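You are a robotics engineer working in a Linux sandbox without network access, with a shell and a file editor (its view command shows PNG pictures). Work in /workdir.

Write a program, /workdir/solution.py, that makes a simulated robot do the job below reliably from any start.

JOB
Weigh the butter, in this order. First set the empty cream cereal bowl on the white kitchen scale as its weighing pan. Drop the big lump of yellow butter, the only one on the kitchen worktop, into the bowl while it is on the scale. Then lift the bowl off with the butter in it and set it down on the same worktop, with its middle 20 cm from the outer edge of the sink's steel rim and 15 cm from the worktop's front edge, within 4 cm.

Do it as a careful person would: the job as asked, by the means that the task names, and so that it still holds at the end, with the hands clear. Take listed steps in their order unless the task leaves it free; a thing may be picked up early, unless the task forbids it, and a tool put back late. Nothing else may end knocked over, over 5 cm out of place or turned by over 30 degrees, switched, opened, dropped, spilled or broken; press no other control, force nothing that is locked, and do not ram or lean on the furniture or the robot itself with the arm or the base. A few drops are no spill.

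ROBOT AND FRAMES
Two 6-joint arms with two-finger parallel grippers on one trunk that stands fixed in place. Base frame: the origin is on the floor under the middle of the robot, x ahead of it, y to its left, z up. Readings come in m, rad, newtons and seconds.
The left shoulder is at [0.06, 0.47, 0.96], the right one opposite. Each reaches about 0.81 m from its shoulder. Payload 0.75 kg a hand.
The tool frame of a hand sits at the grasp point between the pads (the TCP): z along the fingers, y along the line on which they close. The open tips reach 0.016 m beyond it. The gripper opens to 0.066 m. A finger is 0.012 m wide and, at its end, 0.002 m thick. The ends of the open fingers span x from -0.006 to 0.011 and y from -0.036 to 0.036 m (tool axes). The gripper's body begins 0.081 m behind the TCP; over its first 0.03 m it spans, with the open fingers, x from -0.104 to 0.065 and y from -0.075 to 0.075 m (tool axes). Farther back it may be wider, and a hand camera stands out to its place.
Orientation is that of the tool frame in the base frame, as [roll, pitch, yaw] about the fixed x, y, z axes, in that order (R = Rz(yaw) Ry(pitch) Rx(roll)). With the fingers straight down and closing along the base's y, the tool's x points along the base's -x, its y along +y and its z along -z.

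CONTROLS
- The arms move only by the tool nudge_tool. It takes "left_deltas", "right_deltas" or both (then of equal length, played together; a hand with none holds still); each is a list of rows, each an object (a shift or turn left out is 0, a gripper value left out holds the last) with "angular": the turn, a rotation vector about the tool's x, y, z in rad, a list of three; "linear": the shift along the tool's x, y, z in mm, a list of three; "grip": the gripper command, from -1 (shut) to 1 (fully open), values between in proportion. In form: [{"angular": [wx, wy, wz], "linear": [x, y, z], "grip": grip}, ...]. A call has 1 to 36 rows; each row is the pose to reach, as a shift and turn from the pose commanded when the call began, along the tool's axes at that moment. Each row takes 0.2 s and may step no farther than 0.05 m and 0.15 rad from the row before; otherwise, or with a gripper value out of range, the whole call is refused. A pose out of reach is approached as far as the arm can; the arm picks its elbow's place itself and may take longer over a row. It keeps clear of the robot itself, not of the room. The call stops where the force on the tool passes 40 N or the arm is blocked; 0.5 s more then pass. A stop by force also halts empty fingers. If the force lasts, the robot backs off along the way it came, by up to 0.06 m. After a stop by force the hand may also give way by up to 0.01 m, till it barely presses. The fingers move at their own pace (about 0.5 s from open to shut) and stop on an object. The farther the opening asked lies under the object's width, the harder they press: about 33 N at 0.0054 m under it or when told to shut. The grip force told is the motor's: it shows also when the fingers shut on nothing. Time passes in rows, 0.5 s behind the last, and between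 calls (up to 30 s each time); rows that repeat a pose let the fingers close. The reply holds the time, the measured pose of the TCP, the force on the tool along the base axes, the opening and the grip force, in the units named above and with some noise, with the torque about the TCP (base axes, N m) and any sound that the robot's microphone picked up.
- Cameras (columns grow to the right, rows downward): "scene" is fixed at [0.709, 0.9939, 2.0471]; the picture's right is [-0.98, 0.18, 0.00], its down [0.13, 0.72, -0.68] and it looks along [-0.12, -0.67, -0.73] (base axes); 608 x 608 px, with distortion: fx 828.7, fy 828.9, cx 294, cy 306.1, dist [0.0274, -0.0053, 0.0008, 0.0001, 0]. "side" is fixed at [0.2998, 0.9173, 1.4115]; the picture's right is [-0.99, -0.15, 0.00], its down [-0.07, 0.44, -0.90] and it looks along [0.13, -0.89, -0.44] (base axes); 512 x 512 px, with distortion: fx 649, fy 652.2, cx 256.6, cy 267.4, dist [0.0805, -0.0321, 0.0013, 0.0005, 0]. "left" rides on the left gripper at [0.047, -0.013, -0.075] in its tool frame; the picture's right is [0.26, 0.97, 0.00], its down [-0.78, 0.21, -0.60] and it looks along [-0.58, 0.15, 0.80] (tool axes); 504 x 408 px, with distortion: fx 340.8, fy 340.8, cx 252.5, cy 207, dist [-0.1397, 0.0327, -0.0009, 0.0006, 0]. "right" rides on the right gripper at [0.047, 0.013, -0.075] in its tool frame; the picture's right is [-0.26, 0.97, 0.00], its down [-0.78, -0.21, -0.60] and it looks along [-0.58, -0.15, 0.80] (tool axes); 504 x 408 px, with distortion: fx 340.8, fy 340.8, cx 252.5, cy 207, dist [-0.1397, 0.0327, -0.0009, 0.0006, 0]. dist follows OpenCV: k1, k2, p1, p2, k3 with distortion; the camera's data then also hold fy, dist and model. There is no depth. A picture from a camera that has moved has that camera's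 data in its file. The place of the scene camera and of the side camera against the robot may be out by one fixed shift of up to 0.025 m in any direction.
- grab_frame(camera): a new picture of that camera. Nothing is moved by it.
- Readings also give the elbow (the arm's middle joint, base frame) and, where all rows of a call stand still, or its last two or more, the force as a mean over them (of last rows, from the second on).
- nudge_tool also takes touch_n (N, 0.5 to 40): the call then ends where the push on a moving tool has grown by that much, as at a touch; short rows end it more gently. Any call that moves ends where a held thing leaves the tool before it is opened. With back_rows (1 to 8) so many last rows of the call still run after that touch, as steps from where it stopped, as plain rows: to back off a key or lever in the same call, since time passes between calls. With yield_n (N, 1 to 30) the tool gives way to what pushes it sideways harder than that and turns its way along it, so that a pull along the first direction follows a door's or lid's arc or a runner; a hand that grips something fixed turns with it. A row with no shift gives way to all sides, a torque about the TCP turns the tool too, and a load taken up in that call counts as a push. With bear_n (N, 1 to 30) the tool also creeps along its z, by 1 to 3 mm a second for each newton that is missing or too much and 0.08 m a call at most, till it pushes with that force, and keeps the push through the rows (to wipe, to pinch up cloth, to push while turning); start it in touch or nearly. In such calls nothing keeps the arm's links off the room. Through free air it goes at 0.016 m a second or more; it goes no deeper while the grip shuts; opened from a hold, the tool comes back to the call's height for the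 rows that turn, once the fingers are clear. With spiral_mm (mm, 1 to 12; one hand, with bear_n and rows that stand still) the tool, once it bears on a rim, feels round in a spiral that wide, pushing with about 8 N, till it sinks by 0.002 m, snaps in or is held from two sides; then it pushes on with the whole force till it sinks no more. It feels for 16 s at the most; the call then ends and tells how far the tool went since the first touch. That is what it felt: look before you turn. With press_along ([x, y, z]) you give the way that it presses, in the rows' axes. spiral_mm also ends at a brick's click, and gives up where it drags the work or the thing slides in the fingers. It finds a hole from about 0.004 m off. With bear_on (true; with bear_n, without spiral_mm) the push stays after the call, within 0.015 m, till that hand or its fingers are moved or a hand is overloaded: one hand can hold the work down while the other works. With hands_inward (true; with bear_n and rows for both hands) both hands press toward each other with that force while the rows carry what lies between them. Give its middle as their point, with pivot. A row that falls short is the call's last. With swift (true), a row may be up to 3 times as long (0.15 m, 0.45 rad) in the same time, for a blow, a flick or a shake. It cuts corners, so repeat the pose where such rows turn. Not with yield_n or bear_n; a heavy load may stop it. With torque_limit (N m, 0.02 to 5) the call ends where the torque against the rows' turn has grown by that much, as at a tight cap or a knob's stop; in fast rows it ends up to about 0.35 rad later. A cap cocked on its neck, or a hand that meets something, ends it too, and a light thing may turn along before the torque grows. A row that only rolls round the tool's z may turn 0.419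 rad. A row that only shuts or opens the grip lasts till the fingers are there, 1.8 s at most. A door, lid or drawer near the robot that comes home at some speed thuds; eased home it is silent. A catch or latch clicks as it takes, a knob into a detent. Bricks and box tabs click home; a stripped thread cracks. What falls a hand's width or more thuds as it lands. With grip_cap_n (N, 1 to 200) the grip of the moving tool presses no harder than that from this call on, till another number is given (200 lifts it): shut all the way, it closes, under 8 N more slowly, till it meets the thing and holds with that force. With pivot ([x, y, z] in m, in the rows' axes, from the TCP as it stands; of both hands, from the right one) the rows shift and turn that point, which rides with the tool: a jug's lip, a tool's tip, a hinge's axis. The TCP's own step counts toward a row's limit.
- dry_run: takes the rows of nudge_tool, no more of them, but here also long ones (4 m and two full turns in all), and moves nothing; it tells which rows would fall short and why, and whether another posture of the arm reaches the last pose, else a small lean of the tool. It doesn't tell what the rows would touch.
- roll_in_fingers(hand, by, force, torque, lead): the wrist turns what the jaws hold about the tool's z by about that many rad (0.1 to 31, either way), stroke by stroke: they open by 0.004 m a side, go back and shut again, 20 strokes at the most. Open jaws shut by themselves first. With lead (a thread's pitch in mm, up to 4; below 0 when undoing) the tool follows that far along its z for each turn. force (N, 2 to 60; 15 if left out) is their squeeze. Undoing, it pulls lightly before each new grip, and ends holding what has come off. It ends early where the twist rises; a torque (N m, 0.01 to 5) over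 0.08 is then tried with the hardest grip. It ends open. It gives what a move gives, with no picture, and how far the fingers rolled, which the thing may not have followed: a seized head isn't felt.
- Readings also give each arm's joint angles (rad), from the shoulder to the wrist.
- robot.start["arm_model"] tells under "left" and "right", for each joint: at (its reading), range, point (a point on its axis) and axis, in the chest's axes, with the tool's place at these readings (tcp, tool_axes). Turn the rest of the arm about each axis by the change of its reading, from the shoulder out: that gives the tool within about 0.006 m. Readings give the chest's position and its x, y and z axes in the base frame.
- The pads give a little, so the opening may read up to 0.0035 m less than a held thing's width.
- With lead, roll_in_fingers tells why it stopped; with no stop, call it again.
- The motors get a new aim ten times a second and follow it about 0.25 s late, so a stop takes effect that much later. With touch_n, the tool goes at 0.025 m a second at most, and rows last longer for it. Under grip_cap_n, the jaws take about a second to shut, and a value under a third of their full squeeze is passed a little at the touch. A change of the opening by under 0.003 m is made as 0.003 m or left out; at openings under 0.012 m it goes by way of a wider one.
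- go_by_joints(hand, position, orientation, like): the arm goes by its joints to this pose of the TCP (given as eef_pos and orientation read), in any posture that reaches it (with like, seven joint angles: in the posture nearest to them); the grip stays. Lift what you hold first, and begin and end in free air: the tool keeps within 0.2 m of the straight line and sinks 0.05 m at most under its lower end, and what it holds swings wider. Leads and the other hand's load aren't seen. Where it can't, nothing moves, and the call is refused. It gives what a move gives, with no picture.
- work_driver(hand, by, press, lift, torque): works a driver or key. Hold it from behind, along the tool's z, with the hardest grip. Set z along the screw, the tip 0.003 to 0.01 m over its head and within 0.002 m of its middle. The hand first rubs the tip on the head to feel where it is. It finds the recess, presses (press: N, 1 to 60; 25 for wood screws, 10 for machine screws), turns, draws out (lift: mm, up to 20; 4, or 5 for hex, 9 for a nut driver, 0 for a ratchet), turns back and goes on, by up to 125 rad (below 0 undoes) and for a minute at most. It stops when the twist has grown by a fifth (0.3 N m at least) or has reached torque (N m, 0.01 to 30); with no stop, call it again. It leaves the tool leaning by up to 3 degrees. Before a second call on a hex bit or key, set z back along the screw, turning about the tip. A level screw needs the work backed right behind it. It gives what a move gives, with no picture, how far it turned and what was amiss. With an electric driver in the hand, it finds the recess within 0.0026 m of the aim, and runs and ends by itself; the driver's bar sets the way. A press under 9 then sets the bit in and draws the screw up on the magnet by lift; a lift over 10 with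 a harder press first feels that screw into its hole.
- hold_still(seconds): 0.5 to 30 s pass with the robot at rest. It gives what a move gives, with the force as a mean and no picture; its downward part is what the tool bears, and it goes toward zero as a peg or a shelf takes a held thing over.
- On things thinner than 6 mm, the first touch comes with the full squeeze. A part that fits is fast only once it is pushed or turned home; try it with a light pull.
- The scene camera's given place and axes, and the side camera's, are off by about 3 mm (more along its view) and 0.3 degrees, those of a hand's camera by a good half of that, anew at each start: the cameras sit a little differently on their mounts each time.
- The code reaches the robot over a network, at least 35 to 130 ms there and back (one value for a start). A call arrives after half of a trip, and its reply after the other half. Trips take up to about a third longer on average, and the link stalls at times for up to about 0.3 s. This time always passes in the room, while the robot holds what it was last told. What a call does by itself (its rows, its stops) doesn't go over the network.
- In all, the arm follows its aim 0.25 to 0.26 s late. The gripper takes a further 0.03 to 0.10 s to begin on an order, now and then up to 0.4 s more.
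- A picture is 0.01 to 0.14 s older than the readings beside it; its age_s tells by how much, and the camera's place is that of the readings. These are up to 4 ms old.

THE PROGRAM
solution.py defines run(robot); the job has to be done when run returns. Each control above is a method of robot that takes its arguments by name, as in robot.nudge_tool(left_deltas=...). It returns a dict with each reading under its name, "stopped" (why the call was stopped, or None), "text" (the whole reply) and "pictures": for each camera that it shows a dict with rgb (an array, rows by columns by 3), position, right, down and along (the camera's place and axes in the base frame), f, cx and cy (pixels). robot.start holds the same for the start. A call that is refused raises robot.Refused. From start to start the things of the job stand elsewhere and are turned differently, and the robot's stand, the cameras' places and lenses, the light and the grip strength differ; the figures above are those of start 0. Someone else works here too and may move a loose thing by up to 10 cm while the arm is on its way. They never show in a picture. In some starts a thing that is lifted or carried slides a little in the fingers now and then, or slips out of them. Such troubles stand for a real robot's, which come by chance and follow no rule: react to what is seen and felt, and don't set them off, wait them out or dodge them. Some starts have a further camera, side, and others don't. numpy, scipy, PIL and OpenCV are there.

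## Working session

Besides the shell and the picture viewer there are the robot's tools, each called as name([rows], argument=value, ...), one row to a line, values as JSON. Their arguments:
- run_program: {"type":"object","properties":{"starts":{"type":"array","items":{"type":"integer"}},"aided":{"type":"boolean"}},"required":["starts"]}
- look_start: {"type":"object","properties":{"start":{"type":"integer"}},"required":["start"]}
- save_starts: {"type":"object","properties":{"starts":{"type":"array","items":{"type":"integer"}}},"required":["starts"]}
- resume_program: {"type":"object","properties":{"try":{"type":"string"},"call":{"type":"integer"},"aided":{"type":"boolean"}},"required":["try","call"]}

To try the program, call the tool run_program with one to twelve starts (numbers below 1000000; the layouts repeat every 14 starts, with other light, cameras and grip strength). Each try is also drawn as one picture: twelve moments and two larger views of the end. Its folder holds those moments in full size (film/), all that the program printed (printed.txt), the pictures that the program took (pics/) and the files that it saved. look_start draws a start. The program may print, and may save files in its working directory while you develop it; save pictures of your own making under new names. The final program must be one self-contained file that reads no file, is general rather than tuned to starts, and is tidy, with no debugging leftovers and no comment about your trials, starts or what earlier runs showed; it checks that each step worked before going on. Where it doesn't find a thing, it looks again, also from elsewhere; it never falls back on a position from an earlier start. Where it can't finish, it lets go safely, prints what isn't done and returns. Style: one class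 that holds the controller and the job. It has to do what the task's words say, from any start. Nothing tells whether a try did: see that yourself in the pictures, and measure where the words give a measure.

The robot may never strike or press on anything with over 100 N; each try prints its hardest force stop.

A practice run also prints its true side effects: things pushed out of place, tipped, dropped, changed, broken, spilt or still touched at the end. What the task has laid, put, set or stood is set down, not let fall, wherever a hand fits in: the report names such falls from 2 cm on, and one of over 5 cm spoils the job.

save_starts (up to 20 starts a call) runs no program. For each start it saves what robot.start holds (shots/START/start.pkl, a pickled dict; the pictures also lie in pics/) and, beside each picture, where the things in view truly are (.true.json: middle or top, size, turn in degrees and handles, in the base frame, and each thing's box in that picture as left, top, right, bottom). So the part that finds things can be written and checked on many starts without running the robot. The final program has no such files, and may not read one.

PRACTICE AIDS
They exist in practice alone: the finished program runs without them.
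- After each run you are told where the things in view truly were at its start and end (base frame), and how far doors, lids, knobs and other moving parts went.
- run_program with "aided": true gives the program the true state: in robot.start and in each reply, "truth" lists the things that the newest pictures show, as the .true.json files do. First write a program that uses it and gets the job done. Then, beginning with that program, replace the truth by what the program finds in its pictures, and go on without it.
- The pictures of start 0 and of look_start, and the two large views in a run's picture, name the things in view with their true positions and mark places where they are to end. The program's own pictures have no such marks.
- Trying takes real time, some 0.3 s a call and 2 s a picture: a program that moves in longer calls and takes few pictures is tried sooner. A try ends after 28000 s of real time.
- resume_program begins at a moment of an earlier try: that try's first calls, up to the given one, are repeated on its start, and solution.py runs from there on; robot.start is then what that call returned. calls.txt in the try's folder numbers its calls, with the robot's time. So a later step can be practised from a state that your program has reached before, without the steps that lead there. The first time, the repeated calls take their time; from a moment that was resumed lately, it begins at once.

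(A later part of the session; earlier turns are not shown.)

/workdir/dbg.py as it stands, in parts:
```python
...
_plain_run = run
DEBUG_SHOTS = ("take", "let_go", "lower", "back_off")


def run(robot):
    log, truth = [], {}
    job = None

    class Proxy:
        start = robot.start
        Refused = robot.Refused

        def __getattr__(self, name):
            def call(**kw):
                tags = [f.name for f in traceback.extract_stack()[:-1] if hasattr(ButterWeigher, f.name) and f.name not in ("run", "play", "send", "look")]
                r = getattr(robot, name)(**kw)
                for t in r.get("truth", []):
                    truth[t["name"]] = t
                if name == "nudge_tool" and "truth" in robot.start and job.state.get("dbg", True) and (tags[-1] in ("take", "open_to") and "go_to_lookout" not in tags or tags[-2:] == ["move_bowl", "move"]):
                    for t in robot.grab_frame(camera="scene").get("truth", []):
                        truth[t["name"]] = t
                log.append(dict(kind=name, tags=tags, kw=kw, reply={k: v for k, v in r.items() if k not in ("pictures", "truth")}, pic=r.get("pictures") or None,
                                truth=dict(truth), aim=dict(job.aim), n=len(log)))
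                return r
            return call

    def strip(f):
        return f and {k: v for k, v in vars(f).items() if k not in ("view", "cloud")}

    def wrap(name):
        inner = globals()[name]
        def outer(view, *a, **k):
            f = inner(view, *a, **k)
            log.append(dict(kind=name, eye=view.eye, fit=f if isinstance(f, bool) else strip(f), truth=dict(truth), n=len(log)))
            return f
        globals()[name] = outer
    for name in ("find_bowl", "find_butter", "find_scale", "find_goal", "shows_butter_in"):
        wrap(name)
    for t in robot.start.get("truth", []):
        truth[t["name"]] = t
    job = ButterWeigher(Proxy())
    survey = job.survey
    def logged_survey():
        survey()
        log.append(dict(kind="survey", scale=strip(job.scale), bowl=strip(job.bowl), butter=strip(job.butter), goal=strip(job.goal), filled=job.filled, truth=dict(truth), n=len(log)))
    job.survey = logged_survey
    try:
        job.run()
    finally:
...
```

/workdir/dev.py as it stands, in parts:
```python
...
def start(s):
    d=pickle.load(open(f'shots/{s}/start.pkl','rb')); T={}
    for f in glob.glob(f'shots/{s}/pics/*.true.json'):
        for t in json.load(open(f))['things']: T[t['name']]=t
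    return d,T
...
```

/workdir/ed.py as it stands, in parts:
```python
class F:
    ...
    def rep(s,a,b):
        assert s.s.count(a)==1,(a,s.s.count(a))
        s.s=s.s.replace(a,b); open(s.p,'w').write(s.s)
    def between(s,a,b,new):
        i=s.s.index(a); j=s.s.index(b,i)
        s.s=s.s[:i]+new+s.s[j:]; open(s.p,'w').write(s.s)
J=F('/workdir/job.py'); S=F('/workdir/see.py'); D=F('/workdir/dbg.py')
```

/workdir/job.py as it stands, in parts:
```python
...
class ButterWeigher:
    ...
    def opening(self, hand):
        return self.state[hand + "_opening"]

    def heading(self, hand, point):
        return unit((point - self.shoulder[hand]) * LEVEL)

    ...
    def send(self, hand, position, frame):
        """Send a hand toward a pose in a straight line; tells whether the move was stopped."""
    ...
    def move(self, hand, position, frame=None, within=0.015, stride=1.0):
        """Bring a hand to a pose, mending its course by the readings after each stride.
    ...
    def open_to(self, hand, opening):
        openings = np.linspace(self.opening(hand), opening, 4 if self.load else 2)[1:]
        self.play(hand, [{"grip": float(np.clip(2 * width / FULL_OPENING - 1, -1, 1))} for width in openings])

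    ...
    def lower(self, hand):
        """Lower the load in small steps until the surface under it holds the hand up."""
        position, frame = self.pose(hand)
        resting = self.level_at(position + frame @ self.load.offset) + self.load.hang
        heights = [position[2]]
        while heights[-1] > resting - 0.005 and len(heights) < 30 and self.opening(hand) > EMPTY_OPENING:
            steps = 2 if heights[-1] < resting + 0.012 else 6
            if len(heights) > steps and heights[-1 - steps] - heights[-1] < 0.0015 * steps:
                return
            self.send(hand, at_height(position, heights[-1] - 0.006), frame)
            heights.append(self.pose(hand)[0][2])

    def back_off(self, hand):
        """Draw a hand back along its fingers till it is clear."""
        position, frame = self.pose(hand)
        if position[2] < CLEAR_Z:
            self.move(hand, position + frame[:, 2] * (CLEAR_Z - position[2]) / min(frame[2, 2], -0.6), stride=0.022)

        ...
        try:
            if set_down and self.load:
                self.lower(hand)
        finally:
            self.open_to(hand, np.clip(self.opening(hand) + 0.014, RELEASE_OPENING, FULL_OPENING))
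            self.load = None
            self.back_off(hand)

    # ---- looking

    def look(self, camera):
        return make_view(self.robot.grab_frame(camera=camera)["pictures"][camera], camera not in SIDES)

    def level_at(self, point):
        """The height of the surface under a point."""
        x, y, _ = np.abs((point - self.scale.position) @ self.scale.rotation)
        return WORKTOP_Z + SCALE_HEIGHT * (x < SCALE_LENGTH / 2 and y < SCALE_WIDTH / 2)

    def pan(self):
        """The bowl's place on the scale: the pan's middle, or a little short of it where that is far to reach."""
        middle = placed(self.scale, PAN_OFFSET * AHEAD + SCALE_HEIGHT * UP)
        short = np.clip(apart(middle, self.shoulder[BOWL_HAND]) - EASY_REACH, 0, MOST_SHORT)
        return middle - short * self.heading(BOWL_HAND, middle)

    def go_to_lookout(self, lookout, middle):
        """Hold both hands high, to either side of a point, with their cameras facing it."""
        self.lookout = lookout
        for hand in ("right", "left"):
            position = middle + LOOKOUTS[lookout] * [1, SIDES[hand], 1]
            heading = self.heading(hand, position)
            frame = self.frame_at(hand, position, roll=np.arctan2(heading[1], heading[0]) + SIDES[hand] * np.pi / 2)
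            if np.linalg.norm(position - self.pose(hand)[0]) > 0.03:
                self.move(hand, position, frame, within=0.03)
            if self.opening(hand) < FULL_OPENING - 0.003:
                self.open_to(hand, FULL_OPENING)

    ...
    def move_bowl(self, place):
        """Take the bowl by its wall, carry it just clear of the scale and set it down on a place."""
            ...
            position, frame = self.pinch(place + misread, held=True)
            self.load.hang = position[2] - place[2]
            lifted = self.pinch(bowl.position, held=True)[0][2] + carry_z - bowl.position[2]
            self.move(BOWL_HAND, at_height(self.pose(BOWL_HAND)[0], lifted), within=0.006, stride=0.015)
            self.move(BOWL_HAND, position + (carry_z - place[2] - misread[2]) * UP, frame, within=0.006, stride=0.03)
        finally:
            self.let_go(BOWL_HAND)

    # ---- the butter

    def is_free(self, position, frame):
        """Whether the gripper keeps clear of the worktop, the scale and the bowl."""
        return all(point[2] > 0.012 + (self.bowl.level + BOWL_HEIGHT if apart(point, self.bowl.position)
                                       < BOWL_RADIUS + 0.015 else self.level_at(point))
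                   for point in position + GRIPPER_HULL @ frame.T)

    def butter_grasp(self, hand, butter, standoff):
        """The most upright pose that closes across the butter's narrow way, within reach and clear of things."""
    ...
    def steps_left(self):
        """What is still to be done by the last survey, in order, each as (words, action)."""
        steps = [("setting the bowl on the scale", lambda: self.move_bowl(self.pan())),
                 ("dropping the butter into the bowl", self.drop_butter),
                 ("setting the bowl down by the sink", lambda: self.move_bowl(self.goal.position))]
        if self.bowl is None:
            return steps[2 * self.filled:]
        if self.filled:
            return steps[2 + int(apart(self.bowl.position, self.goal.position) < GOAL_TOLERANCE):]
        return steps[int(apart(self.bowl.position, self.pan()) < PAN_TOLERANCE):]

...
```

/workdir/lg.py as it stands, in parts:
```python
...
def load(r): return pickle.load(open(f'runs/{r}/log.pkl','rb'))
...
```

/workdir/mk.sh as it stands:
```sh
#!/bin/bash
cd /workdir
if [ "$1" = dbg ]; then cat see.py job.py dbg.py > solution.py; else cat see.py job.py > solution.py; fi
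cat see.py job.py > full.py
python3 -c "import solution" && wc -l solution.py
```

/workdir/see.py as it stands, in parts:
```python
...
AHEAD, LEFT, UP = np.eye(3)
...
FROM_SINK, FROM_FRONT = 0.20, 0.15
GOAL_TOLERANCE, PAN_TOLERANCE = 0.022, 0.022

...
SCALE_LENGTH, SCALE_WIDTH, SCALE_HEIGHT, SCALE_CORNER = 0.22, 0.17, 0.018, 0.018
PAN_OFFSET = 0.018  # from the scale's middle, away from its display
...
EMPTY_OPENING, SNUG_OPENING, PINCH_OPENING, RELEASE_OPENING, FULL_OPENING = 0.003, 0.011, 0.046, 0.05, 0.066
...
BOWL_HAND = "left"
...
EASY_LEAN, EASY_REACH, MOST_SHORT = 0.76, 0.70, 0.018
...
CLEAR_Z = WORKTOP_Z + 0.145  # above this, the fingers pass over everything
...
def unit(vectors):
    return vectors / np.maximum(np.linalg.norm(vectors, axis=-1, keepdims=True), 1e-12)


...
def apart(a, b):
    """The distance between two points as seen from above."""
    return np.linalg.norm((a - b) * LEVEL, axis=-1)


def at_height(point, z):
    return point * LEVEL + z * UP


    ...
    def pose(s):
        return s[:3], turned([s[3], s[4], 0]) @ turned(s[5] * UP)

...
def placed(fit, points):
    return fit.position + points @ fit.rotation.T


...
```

```bash
cd /workdir && cp job.py job_v2.py && cp see.py see_v2.py && python3 - <<'E'
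from ed import *
J.rep('''            if len(heights) > steps and heights[-1 - steps] - heights[-1] < 0.0015 * steps:
                return
''','''            if len(heights) > steps and heights[-1 - steps] - heights[-1] < 0.0015 * steps:
                self.send(hand, at_height(position, heights[-1] + 0.004), frame)  # eases the push, within the arm's play
                return
''')
J.between('''    def back_off(self, hand):''','''    # ---- looking''','''    def back_off(self, hand, steep=False):
        """Draw a hand back till it is clear: along its fingers, or halfway between that and straight up."""
        position, frame = self.pose(hand)
        way = unit(steep * UP - frame[:, 2])
        if position[2] < CLEAR_Z:
            self.move(hand, position + way * (CLEAR_Z - position[2]) / max(way[2], 0.6), stride=0.022)

    def let_go(self, hand, set_down=True):
        """Set down what the hand holds, open the fingers and get clear."""
        set_down = set_down and self.load is not None
        try:
            if set_down:
                self.lower(hand)
        finally:
            self.open_to(hand, np.clip(self.opening(hand) + 0.014, RELEASE_OPENING, FULL_OPENING))
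            self.load = None
            self.back_off(hand, steep=set_down)

''')
J.between('''    def pan(self):''','''    def go_to_lookout''','''    def pan(self):
        return placed(self.scale, PAN_OFFSET * AHEAD + SCALE_HEIGHT * UP)

''')
J.rep('''    # ---- the butter
''','''    def bowl_to_scale(self):
        """Set the bowl on the pan's middle, or a little short of it where that is far to reach."""
        short = np.clip(apart(self.pan(), self.shoulder[BOWL_HAND]) - EASY_REACH, 0, MOST_SHORT)
        self.move_bowl(self.pan() - short * self.heading(BOWL_HAND, self.pan()))

    # ---- the butter
''')
J.rep('lambda: self.move_bowl(self.pan())),','self.bowl_to_scale),')
S.rep("GOAL_TOLERANCE, PAN_TOLERANCE = 0.022, 0.022","GOAL_TOLERANCE, PAN_TOLERANCE = 0.022, 0.032")
E
cat ed.py; grep -n "def back_off" -A24 job.py; grep -n "def pan" -A5 job.py
```

```text
class F:
    def __init__(s,p): s.p=p; s.s=open(p).read()
    def rep(s,a,b):
        assert s.s.count(a)==1,(a,s.s.count(a))
        s.s=s.s.replace(a,b); open(s.p,'w').write(s.s)
    def between(s,a,b,new):
        i=s.s.index(a); j=s.s.index(b,i)
        s.s=s.s[:i]+new+s.s[j:]; open(s.p,'w').write(s.s)
J=F('/workdir/job.py'); S=F('/workdir/see.py'); D=F('/workdir/dbg.py')
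156:    def back_off(self, hand, steep=False):
157-        """Draw a hand back till it is clear: along its fingers, or halfway between that and straight up."""
158-        position, frame = self.pose(hand)
159-        way = unit(steep * UP - frame[:, 2])
160-        if position[2] < CLEAR_Z:
161-            self.move(hand, position + way * (CLEAR_Z - position[2]) / max(way[2], 0.6), stride=0.022)
162-
163-    def let_go(self, hand, set_down=True):
164-        """Set down what the hand holds, open the fingers and get clear."""
165-        set_down = set_down and self.load is not None
166-        try:
167-            if set_down:
168-                self.lower(hand)
169-        finally:
170-            self.open_to(hand, np.clip(self.opening(hand) + 0.014, RELEASE_OPENING, FULL_OPENING))
171-            self.load = None
172-            self.back_off(hand, steep=set_down)
173-
174-    # ---- looking
175-
176-    def look(self, camera):
177-        return make_view(self.robot.grab_frame(camera=camera)["pictures"][camera], camera not in SIDES)
178-
179-    def level_at(self, point):
180-        """The height of the surface under a point."""
184:    def pan(self):
185-        return placed(self.scale, PAN_OFFSET * AHEAD + SCALE_HEIGHT * UP)
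186-
187-    def go_to_lookout(self, lookout, middle):
188-        """Hold both hands high, to either side of a point, with their cameras facing it."""
189-        self.lookout = lookout
```

```bash
cd /workdir && python3 - <<'E'
from ed import *
D.rep('''DEBUG_SHOTS = ("take", "let_go", "lower", "back_off")
''','''FAULTS = ["bowl_in"]
''')
D.rep('''    job = None

    class Proxy:''','''    job = None
    rng = np.random.default_rng(int(abs(robot.start["pictures"]["scene"]["position"][0]) * 1e5))
    pending = {f: rng.random() for f in FAULTS}

    def fault(r, kw, tags):
        hand = "left" if "left_deltas" in kw else "right"
        if not job.load or "kitchen scale pan" not in truth:
            return r
        pan, bowl = np.array(truth["kitchen scale pan"]["top"]), np.array(truth["cereal bowl"]["centre"])
        tcp = np.array(r[hand + "_eef_pos"])
        hit = None
        if tags[-2:] == ["move_bowl", "move"] and bowl[2] > 0.97:
            if not job.filled and "bowl_in" in pending and bowl[1] - pan[1] < 0.09 + 0.04 * pending["bowl_in"]:
                hit = "bowl_in"
            if job.filled and "bowl_out" in pending and bowl[1] - pan[1] > 0.05 + 0.04 * pending["bowl_out"]:
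                hit = "bowl_out"
        if tags[-2:] == ["drop_butter", "move"] and "butter" in pending and tcp[2] > 1.03 and apart(tcp, bowl) < 0.14:
            hit = "butter"
        if hit is None:
            return r
        del pending[hit]
        F = Rotation.from_euler("xyz", r[hand + "_orientation"]).as_matrix()
        up = (F.T @ UP * 1000)
        if hit == "butter":
            rows = [{"grip": 1}] * 3 + [{"grip": -1}] * 6
        else:
            rows = [{"grip": 0.2}] * 4 + [{"linear": (up * z).tolist()} for z in (.02, .04, .06, .06)] + [{"grip": -1, "linear": (up * .06).tolist()}] * 4
        r = dict(robot.nudge_tool(**{hand + "_deltas": rows}))
        r["stopped"] = "the held thing left the tool"
        for t in robot.grab_frame(camera="scene").get("truth", []):
            truth[t["name"]] = t
        print("FAULT", hit, len(log), [(n[:6], (np.array(truth[n]["centre"]) - pan).round(3).tolist(), truth[n]["tilt"]) for n in ("cereal bowl", "butter piece")])
        return r

    class Proxy:''')
D.rep('''                log.append(dict(kind=name, tags=tags,''','''                if name == "nudge_tool" and pending:
                    r = fault(r, kw, tags)
                log.append(dict(kind=name, tags=tags,''')
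E
./mk.sh dbg
```

```text
1002 solution.py
```

run_program(starts=[68,69,70,71,75,80], aided=true)

```text
start 68: the program ran to its end; ended at 129 s after 112 calls; force stops 0; side effects: none; picture: runs/013_start68/film.png
truly, at the start (base frame, m): cereal bowl middle [0.54, 0.223, 0.944], turned 177.0 degrees; kitchen scale pan top [0.518, -0.02, 0.928], turned -90.0 degrees; butter piece middle [0.374, -0.208, 0.939], turned -71.0 degrees; right kitchen unit worktop top [0.588, -0.247, 0.91], turned -90.0 degrees; tea towel middle [0.45, -0.382, 0.913], its own corners [[0.617, -0.496, 0.911], [0.615, -0.491, 0.913], [0.608, -0.492, 0.914], [0.604, -0.492, 0.916]], 26% lying open; cake tin middle [0.5, -0.68, 0.947], turned 90.0 degrees; oven mode dial middle [0.265, 0.155, 0.806], turned to 0.0 degrees (shut 0.0, open 270.0); kitchen scale tare button middle [0.414, -0.075, 0.929], slid to -0.0 (shut 0.0, open 0.002); kitchen scale middle [0.5, -0.02, 0.919], turned -90.0 degrees
truly, at the end (base frame, m): cereal bowl middle [0.524, 0.093, 0.954], turned 172.0 degrees; kitchen scale pan top [0.518, -0.02, 0.928], turned -90.0 degrees; butter piece middle [0.374, -0.208, 0.939], turned -71.0 degrees; right kitchen unit worktop top [0.588, -0.247, 0.91], turned -90.0 degrees; tea towel middle [0.45, -0.382, 0.913], its own corners [[0.617, -0.496, 0.911], [0.615, -0.491, 0.913], [0.608, -0.492, 0.914], [0.604, -0.492, 0.916]], 26% lying open; cake tin middle [0.5, -0.68, 0.947], turned 90.0 degrees
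truly, parts that move: oven mode dial turns from 0 (shut) to 270 (open) degrees: 0 at the start, 0 to 0 on the way, 0 at the end; kitchen scale tare button slides from 0 (shut) to 2 (open) mm: -0 at the start, -0 to -0 on the way, -0 at the end; tap spout turns from 0 (shut) to 60 (open) degrees: 0 at the start, 0 to 0 on the way, 0 at the end; oven temperature dial turns from 0 (shut) to 260 (open) degrees: 0 at the start, 0 to 0 on the way, 0 at the end
FAULT bowl_in 52 [('cereal', [0.006, 0.113, 0.026], 20), ('butter', [-0.144, -0.188, 0.011], 0)]
Trouble in setting the bowl on the scale: the bowl slipped in the fingers.
Trouble in setting the bowl on the scale: a place is out of the left arm's reach.
Trouble in setting the bowl on the scale: a place is out of the left arm's reach.
Trouble in setting the bowl on the scale: a place is out of the left arm's reach.
Not done, as the bowl was not found: setting the bowl on the scale, dropping the butter into the bowl, setting the bowl down by the sink.

start 69: the program ran to its end; ended at 66 s after 61 calls; force stops 0; side effects: none; picture: runs/013_start69/film.png
truly, at the start (base frame, m): cereal bowl middle [0.508, 0.228, 0.944], turned -146.0 degrees; kitchen scale pan top [0.518, -0.02, 0.928], turned -90.0 degrees; butter piece middle [0.334, -0.174, 0.939], turned -11.0 degrees; right kitchen unit worktop top [0.588, -0.247, 0.91], turned -90.0 degrees; tea towel middle [0.45, -0.382, 0.913], its own corners [[0.617, -0.496, 0.911], [0.615, -0.491, 0.913], [0.608, -0.492, 0.914], [0.604, -0.492, 0.916]], 26% lying open; kitchen scale tare button middle [0.414, -0.075, 0.929], slid to -0.0 (shut 0.0, open 0.002); oven mode dial middle [0.265, 0.155, 0.806], turned to 0.0 degrees (shut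 0.0, open 270.0); cake tin middle [0.5, -0.68, 0.947], turned 90.0 degrees; kitchen scale middle [0.5, -0.02, 0.919], turned -90.0 degrees
truly, at the end (base frame, m): cereal bowl middle [0.526, 0.094, 0.954], turned -141.0 degrees; kitchen scale pan top [0.518, -0.02, 0.928], turned -90.0 degrees; butter piece middle [0.334, -0.174, 0.939], turned -11.0 degrees; right kitchen unit worktop top [0.588, -0.247, 0.91], turned -90.0 degrees; tea towel middle [0.45, -0.382, 0.913], its own corners [[0.617, -0.496, 0.911], [0.615, -0.491, 0.913], [0.608, -0.492, 0.914], [0.604, -0.492, 0.916]], 26% lying open; cake tin middle [0.5, -0.68, 0.947], turned 90.0 degrees
truly, parts that move: kitchen scale tare button slides from 0 (shut) to 2 (open) mm: -0 at the start, -0 to -0 on the way, -0 at the end; oven mode dial turns from 0 (shut) to 270 (open) degrees: 0 at the start, 0 to 0 on the way, 0 at the end; tap spout turns from 0 (shut) to 60 (open) degrees: 0 at the start, 0 to 0 on the way, 0 at the end; oven temperature dial turns from 0 (shut) to 260 (open) degrees: 0 at the start, 0 to 0 on the way, 0 at the end
FAULT bowl_in 55 [('cereal', [0.008, 0.114, 0.026], 20), ('butter', [-0.184, -0.154, 0.011], 0)]
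Trouble in setting the bowl on the scale: the bowl slipped in the fingers.
Not done, as the bowl was not found: setting the bowl on the scale, dropping the butter into the bowl, setting the bowl down by the sink.

start 70: the program ran to its end; ended at 68 s after 58 calls; force stops 0; side effects: none; picture: runs/013_start70/film.png
truly, at the start (base frame, m): cereal bowl middle [0.539, 0.235, 0.944], turned 163.0 degrees; kitchen scale pan top [0.568, 0.03, 0.928], turned -90.0 degrees; butter piece middle [0.365, -0.099, 0.939], turned -145.0 degrees; right kitchen unit worktop top [0.638, -0.197, 0.91], turned -90.0 degrees; tea towel middle [0.5, -0.332, 0.913], its own corners [[0.667, -0.446, 0.911], [0.665, -0.441, 0.913], [0.658, -0.442, 0.914], [0.654, -0.442, 0.916]], 26% lying open; cake tin middle [0.55, -0.63, 0.947], turned 90.0 degrees; oven mode dial middle [0.315, 0.205, 0.806], turned to 0.0 degrees (shut 0.0, open 270.0); kitchen scale tare button middle [0.464, -0.025, 0.929], slid to -0.0 (shut 0.0, open 0.002); kitchen scale middle [0.55, 0.03, 0.919], turned -90.0 degrees
truly, at the end (base frame, m): cereal bowl middle [0.571, 0.144, 0.954], turned -177.0 degrees; kitchen scale pan top [0.568, 0.03, 0.928], turned -90.0 degrees; butter piece middle [0.365, -0.099, 0.939], turned -145.0 degrees; right kitchen unit worktop top [0.638, -0.197, 0.91], turned -90.0 degrees; tea towel middle [0.5, -0.332, 0.913], its own corners [[0.667, -0.446, 0.911], [0.665, -0.441, 0.913], [0.658, -0.442, 0.914], [0.654, -0.442, 0.916]], 26% lying open; cake tin middle [0.55, -0.63, 0.947], turned 90.0 degrees
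truly, parts that move: oven mode dial turns from 0 (shut) to 270 (open) degrees: 0 at the start, 0 to 0 on the way, 0 at the end; kitchen scale tare button slides from 0 (shut) to 2 (open) mm: -0 at the start, -0 to -0 on the way, -0 at the end; tap spout turns from 0 (shut) to 60 (open) degrees: 0 at the start, 0 to 0 on the way, 0 at the end; oven temperature dial turns from 0 (shut) to 260 (open) degrees: 0 at the start, 0 to 0 on the way, 0 at the end
FAULT bowl_in 53 [('cereal', [0.003, 0.114, 0.026], 20), ('butter', [-0.203, -0.129, 0.011], 0)]
Trouble in setting the bowl on the scale: the bowl slipped in the fingers.
Not done, as the bowl was not found: setting the bowl on the scale, dropping the butter into the bowl, setting the bowl down by the sink.

start 71: the program ran to its end; ended at 211 s after 198 calls; force stops 0; side effects: none; picture: runs/013_start71/film.png
truly, at the start (base frame, m): cereal bowl middle [0.585, 0.192, 0.944], turned 26.0 degrees; kitchen scale pan top [0.518, -0.02, 0.928], turned -90.0 degrees; butter piece middle [0.327, -0.227, 0.939], turned 11.0 degrees; right kitchen unit worktop top [0.588, -0.247, 0.91], turned -90.0 degrees; tea towel middle [0.45, -0.382, 0.913], its own corners [[0.617, -0.496, 0.911], [0.615, -0.491, 0.913], [0.608, -0.492, 0.914], [0.604, -0.492, 0.916]], 26% lying open; cake tin middle [0.5, -0.68, 0.947], turned 90.0 degrees
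truly, at the end (base frame, m): cereal bowl middle [0.43, 0.182, 0.944], turned 30.0 degrees; kitchen scale pan top [0.518, -0.02, 0.928], turned -90.0 degrees; butter piece middle [0.43, 0.189, 0.947], turned -55.0 degrees; right kitchen unit worktop top [0.588, -0.247, 0.91], turned -90.0 degrees; tea towel middle [0.45, -0.382, 0.913], its own corners [[0.617, -0.496, 0.911], [0.615, -0.491, 0.913], [0.608, -0.492, 0.914], [0.604, -0.492, 0.916]], 26% lying open; cake tin middle [0.5, -0.68, 0.947], turned 90.0 degrees; sieve middle [0.72, -0.38, 0.956], turned 90.0 degrees; tap spout middle [0.75, 0.65, 1.182], turned to 0.0 degrees (shut 0.0, open 60.0); kitchen scale tare button middle [0.414, -0.075, 0.929], slid to -0.0 (shut 0.0, open 0.002)
truly, parts that move: kitchen scale tare button slides from 0 (shut) to 2 (open) mm: -0 at the start, -0 to -0 on the way, -0 at the end; tap spout turns from 0 (shut) to 60 (open) degrees: 0 at the start, 0 to 0 on the way, 0 at the end; oven mode dial turns from 0 (shut) to 270 (open) degrees: 0 at the start, 0 to 0 on the way, 0 at the end; oven temperature dial turns from 0 (shut) to 260 (open) degrees: 0 at the start, 0 to 0 on the way, 0 at the end
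FAULT bowl_in 63 [('cereal', [0.011, 0.137, 0.016], 0), ('butter', [-0.191, -0.207, 0.011], 0)]
Trouble in setting the bowl on the scale: the bowl slipped in the fingers.
Done: the bowl with the butter stands 0.3 cm from its place.

start 75: the program ran to its end; ended at 202 s after 192 calls; force stops 1, the hardest at 40 N; side effects: none; picture: runs/013_start75/film.png
truly, at the start (base frame, m): cereal bowl middle [0.598, 0.248, 0.944], turned -33.0 degrees; kitchen scale pan top [0.618, -0.02, 0.928], turned -90.0 degrees; butter piece middle [0.451, -0.18, 0.939], turned -102.0 degrees; right kitchen unit worktop top [0.688, -0.247, 0.91], turned -90.0 degrees; tea towel middle [0.55, -0.382, 0.913], its own corners [[0.717, -0.496, 0.911], [0.715, -0.491, 0.913], [0.708, -0.492, 0.914], [0.704, -0.492, 0.916]], 26% lying open; oven mode dial middle [0.365, 0.155, 0.806], turned to 0.0 degrees (shut 0.0, open 270.0); kitchen scale tare button middle [0.514, -0.075, 0.929], slid to -0.0 (shut 0.0, open 0.002); kitchen scale middle [0.6, -0.02, 0.919], turned -90.0 degrees; cake tin middle [0.6, -0.68, 0.947], turned 90.0 degrees
truly, at the end (base frame, m): cereal bowl middle [0.52, 0.178, 0.944], turned -42.0 degrees; kitchen scale pan top [0.618, -0.02, 0.928], turned -90.0 degrees; butter piece middle [0.498, 0.178, 0.935], turned 109.0 degrees; right kitchen unit worktop top [0.688, -0.247, 0.91], turned -90.0 degrees; tea towel middle [0.55, -0.382, 0.913], its own corners [[0.717, -0.496, 0.911], [0.715, -0.491, 0.913], [0.708, -0.492, 0.914], [0.704, -0.492, 0.916]], 26% lying open; cake tin middle [0.6, -0.68, 0.947], turned 90.0 degrees; sieve middle [0.82, -0.38, 0.956], turned 90.0 degrees; tap spout middle [0.85, 0.65, 1.182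], turned to 0.0 degrees (shut 0.0, open 60.0); kitchen scale tare button middle [0.514, -0.075, 0.929], slid to -0.0 (shut 0.0, open 0.002)
truly, parts that move: oven mode dial turns from 0 (shut) to 270 (open) degrees: 0 at the start, 0 to 0 on the way, 0 at the end; kitchen scale tare button slides from 0 (shut) to 2 (open) mm: -0 at the start, -0 to -0 on the way, -0 at the end; oven temperature dial turns from 0 (shut) to 260 (open) degrees: 0 at the start, 0 to 0 on the way, 0 at the end; tap spout turns from 0 (shut) to 60 (open) degrees: 0 at the start, 0 to 0 on the way, 0 at the end
FAULT bowl_in 55 [('cereal', [-0.011, 0.082, 0.034], 0), ('butter', [-0.167, -0.16, 0.011], 0)]
Trouble in setting the bowl on the scale: the bowl slipped in the fingers.
Done: the bowl with the butter stands 0.1 cm from its place.

start 80: the program ran to its end; ended at 67 s after 64 calls; force stops 0; side effects: none; picture: runs/013_start80/film.png
truly, at the start (base frame, m): cereal bowl middle [0.638, 0.139, 0.944], turned -96.0 degrees; kitchen scale pan top [0.518, -0.12, 0.928], turned -90.0 degrees; butter piece middle [0.528, -0.314, 0.939], turned -71.0 degrees; right kitchen unit worktop top [0.588, -0.347, 0.91], turned -90.0 degrees; kitchen scale tare button middle [0.414, -0.175, 0.929], slid to -0.0 (shut 0.0, open 0.002); kitchen scale middle [0.5, -0.12, 0.919], turned -90.0 degrees; oven temperature dial middle [0.265, -0.285, 0.806], turned to 0.0 degrees (shut 0.0, open 260.0); oven mode dial middle [0.265, 0.055, 0.806], turned to 0.0 degrees (shut 0.0, open 270.0)
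truly, at the end (base frame, m): cereal bowl middle [0.542, 0.002, 0.952], turned -110.0 degrees; kitchen scale pan top [0.518, -0.12, 0.928], turned -90.0 degrees; butter piece middle [0.528, -0.314, 0.939], turned -71.0 degrees; right kitchen unit worktop top [0.588, -0.347, 0.91], turned -90.0 degrees; tea towel middle [0.45, -0.482, 0.913], its own corners [[0.617, -0.596, 0.911], [0.615, -0.591, 0.913], [0.609, -0.592, 0.914], [0.604, -0.592, 0.916]], 26% lying open; cake tin middle [0.5, -0.78, 0.947], turned 90.0 degrees
truly, parts that move: kitchen scale tare button slides from 0 (shut) to 2 (open) mm: -0 at the start, -0 to -0 on the way, -0 at the end; oven temperature dial turns from 0 (shut) to 260 (open) degrees: 0 at the start, 0 to 0 on the way, 0 at the end; oven mode dial turns from 0 (shut) to 270 (open) degrees: 0 at the start, 0 to 0 on the way, 0 at the end; tap spout turns from 0 (shut) to 60 (open) degrees: 0 at the start, 0 to 0 on the way, 0 at the end; tap lever turns from 0 (shut) to 40 (open) degrees: -0 at the start, -0 to -0 on the way, -0 at the end
FAULT bowl_in 56 [('cereal', [0.024, 0.122, 0.024], 17), ('butter', [0.01, -0.194, 0.011], 0)]
Trouble in setting the bowl on the scale: the bowl slipped in the fingers.
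Not done, as the bowl was not found: setting the bowl on the scale, dropping the butter into the bowl, setting the bowl down by the sink.
```

```bash
cd /workdir && python3 lg.py 013_start68 52 200 find_bowl,survey | cut -c1-150; python3 lg.py 013_start75 0 300 nudge_tool | grep -B3 -A2 '!!' | cut -c1-200; cat pv.py; python3 - <<'E'
import lg
for r in ('013_start68','013_start80'):
    print([(e['n'],e['kw']['camera']) for e in lg.load(r)['log'] if e['kind']=='grab_frame' and e['n']>50][:12])
E
```

```text
62    find_bowl eye[723,720,1718] None
63    find_bowl eye[393,433,1248] None
64    find_bowl eye[403,-470,1244] None
74    find_bowl eye[723,720,1718] None
75    find_bowl eye[393,433,1248] None
76    find_bowl eye[403,-470,1244] None
77    find_bowl eye[723,720,1718] None
78    find_bowl eye[356,264,1249] d[145,-431,34] s0.63 sh1.00
79    find_bowl eye[364,-298,1233] None
92 SURVEY {'scale': '[507,-21,910]', 'bowl': '[669,-338,954]', 'butter': '[381,-209,910]', 'goal': '[433,177,910]'} False | true ('[518,-20,928]', '[5
103    find_bowl eye[723,720,1718] None
104    find_bowl eye[396,428,1235] None
105    find_bowl eye[397,-467,1242] None
113    find_bowl eye[723,720,1718] None
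114    find_bowl eye[396,428,1235] None
115    find_bowl eye[397,-467,1242] None
116    find_bowl eye[723,720,1718] None
117    find_bowl eye[362,263,1241] d[138,-421,36] s0.57 sh1.00
118    find_bowl eye[364,-298,1236] None
131 SURVEY {'scale': '[507,-21,910]', 'bowl': '[662,-328,956]', 'butter': '[381,-209,910]', 'goal': '[433,177,910]'} False | true ('[518,-20,928]', '[
142    find_bowl eye[723,720,1718] None
143    find_bowl eye[397,429,1236] None
144    find_bowl eye[396,-469,1242] None
152    find_bowl eye[723,720,1718] None
153    find_bowl eye[397,429,1236] None
154    find_bowl eye[396,-469,1242] None
155    find_bowl eye[723,720,1718] None
156    find_bowl eye[363,263,1242] d[143,-427,34] s0.59 sh1.00
157    find_bowl eye[361,-295,1238] None
170 SURVEY {'scale': '[507,-21,910]', 'bowl': '[667,-334,954]', 'butter': '[382,-208,910]', 'goal': '[433,177,910]'} False | true ('[518,-20,928]', '[
181    find_bowl eye[723,720,1718] None
182    find_bowl eye[398,429,1236] None
183    find_bowl eye[397,-468,1240] None
191    find_bowl eye[723,720,1718] None
192    find_bowl eye[398,429,1236] None
193    find_bowl eye[397,-468,1240] None
194    find_bowl eye[723,720,1718] None
195    find_bowl eye[360,263,1240] None
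196    find_bowl eye[363,-299,1236] None
52 move_bowl.move l r3 p[540,185,997] e[-3,4,-5] lean31 F21 q3 1.40 op8.4 | bowl[604,155,953] t6 but[451,-180,910] t0
53 move_bowl.move l r3 p[541,157,995] e[-2,4,-6] lean33 F21 q3 1.35 op8.4 | bowl[604,123,952] t8 but[451,-180,910] t0
54 move_bowl.move l r3 p[543,128,992] e[-2,4,-6] lean35 F21 q3 1.30 op8.4 | bowl[604,93,952] t10 but[451,-180,910] t0
55 move_bowl.move l r3 p[545,96,1046] e[-1,1,48] lean37 F9 q3 1.06 op0.0 | bowl[607,62,928] t0 but[451,-180,910] t0 !!the held thing left the tool
56 let_go.open_to l r3 p[546,96,1046] e[1,0,1] lean37 F17 q3 1.06 op50.1 | bowl[607,62,928] t0 but[451,-180,910] t0
57 back_off.move l r2 p[543,99,1062] e[2,-1,-11] lean38 F9 q3 1.04 op50.1
--
203 move_bowl.move l r2 p[555,37,976] e[-2,0,2] lean38 F29 q3 0.97 op8.7 | bowl[613,-3,940] t12 but[586,5,932] t105
204 move_bowl.move l r3 p[556,37,985] e[-2,1,-5] lean39 F24 q3 0.95 op8.7 | bowl[614,-4,948] t13 but[587,4,941] t105
205 move_bowl.move l r2 p[557,36,993] e[-2,0,-4] lean39 F27 q3 0.93 op8.7 | bowl[615,-5,957] t13 but[588,3,949] t105
206 move_bowl.move l r4 p[550,48,973] e[6,-13,-43] lean36 F29 q3 1.01 op8.7 | bowl[608,8,934] t10 but[581,16,927] t105 !!stopped in row 4 (left hand): the force on the tool passed its limit at 40 N (t
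207 move_bowl.move l r6 p[528,82,988] e[0,-4,-25] lean35 F29 q3 1.20 op8.7 | bowl[587,44,947] t9 but[560,51,941] t105
208 move_bowl.move l r4 p[516,109,999] e[1,-5,-23] lean34 F25 q3 1.32 op8.7 | bowl[576,73,957] t8 but[548,79,951] t105
import sys,lg,numpy as np,cv2
r=sys.argv[1]; L=lg.load(r)['log']; ims=[]
for n in map(int,sys.argv[2:]):
    e=L[n]; cam=e['kw']['camera']; im=e['pic'][cam]['rgb'][...,::-1].copy()
    im=cv2.resize(im,(int(im.shape[1]*408/im.shape[0]),408)); cv2.putText(im,f"{n} {cam}",(5,18),0,.6,(255,255,255),2); 
    ims.append(np.pad(im,((0,0),(0,504-im.shape[1]),(0,0))))
while len(ims)%3 and len(ims)>3: ims.append(0*ims[0])
cv2.imwrite('v/pv.png',np.vstack([np.hstack(ims[i:i+3]) for i in range(0,len(ims),3)]))
[(57, 'scene'), (58, 'left'), (59, 'right'), (60, 'side'), (67, 'scene'), (68, 'left'), (70, 'right'), (72, 'side'), (98, 'scene'), (99, 'left'), (100, 'right'), (101, 'side')]
[(61, 'scene'), (62, 'left'), (63, 'right'), (64, 'side'), (71, 'scene'), (72, 'left'), (74, 'right'), (76, 'side'), (87, 'scene'), (88, 'left'), (90, 'right'), (92, 'side')]
```

```bash
cd /workdir && python3 pv.py 013_start68 57 58 59 60 68 70
```

```text
(no output)
```

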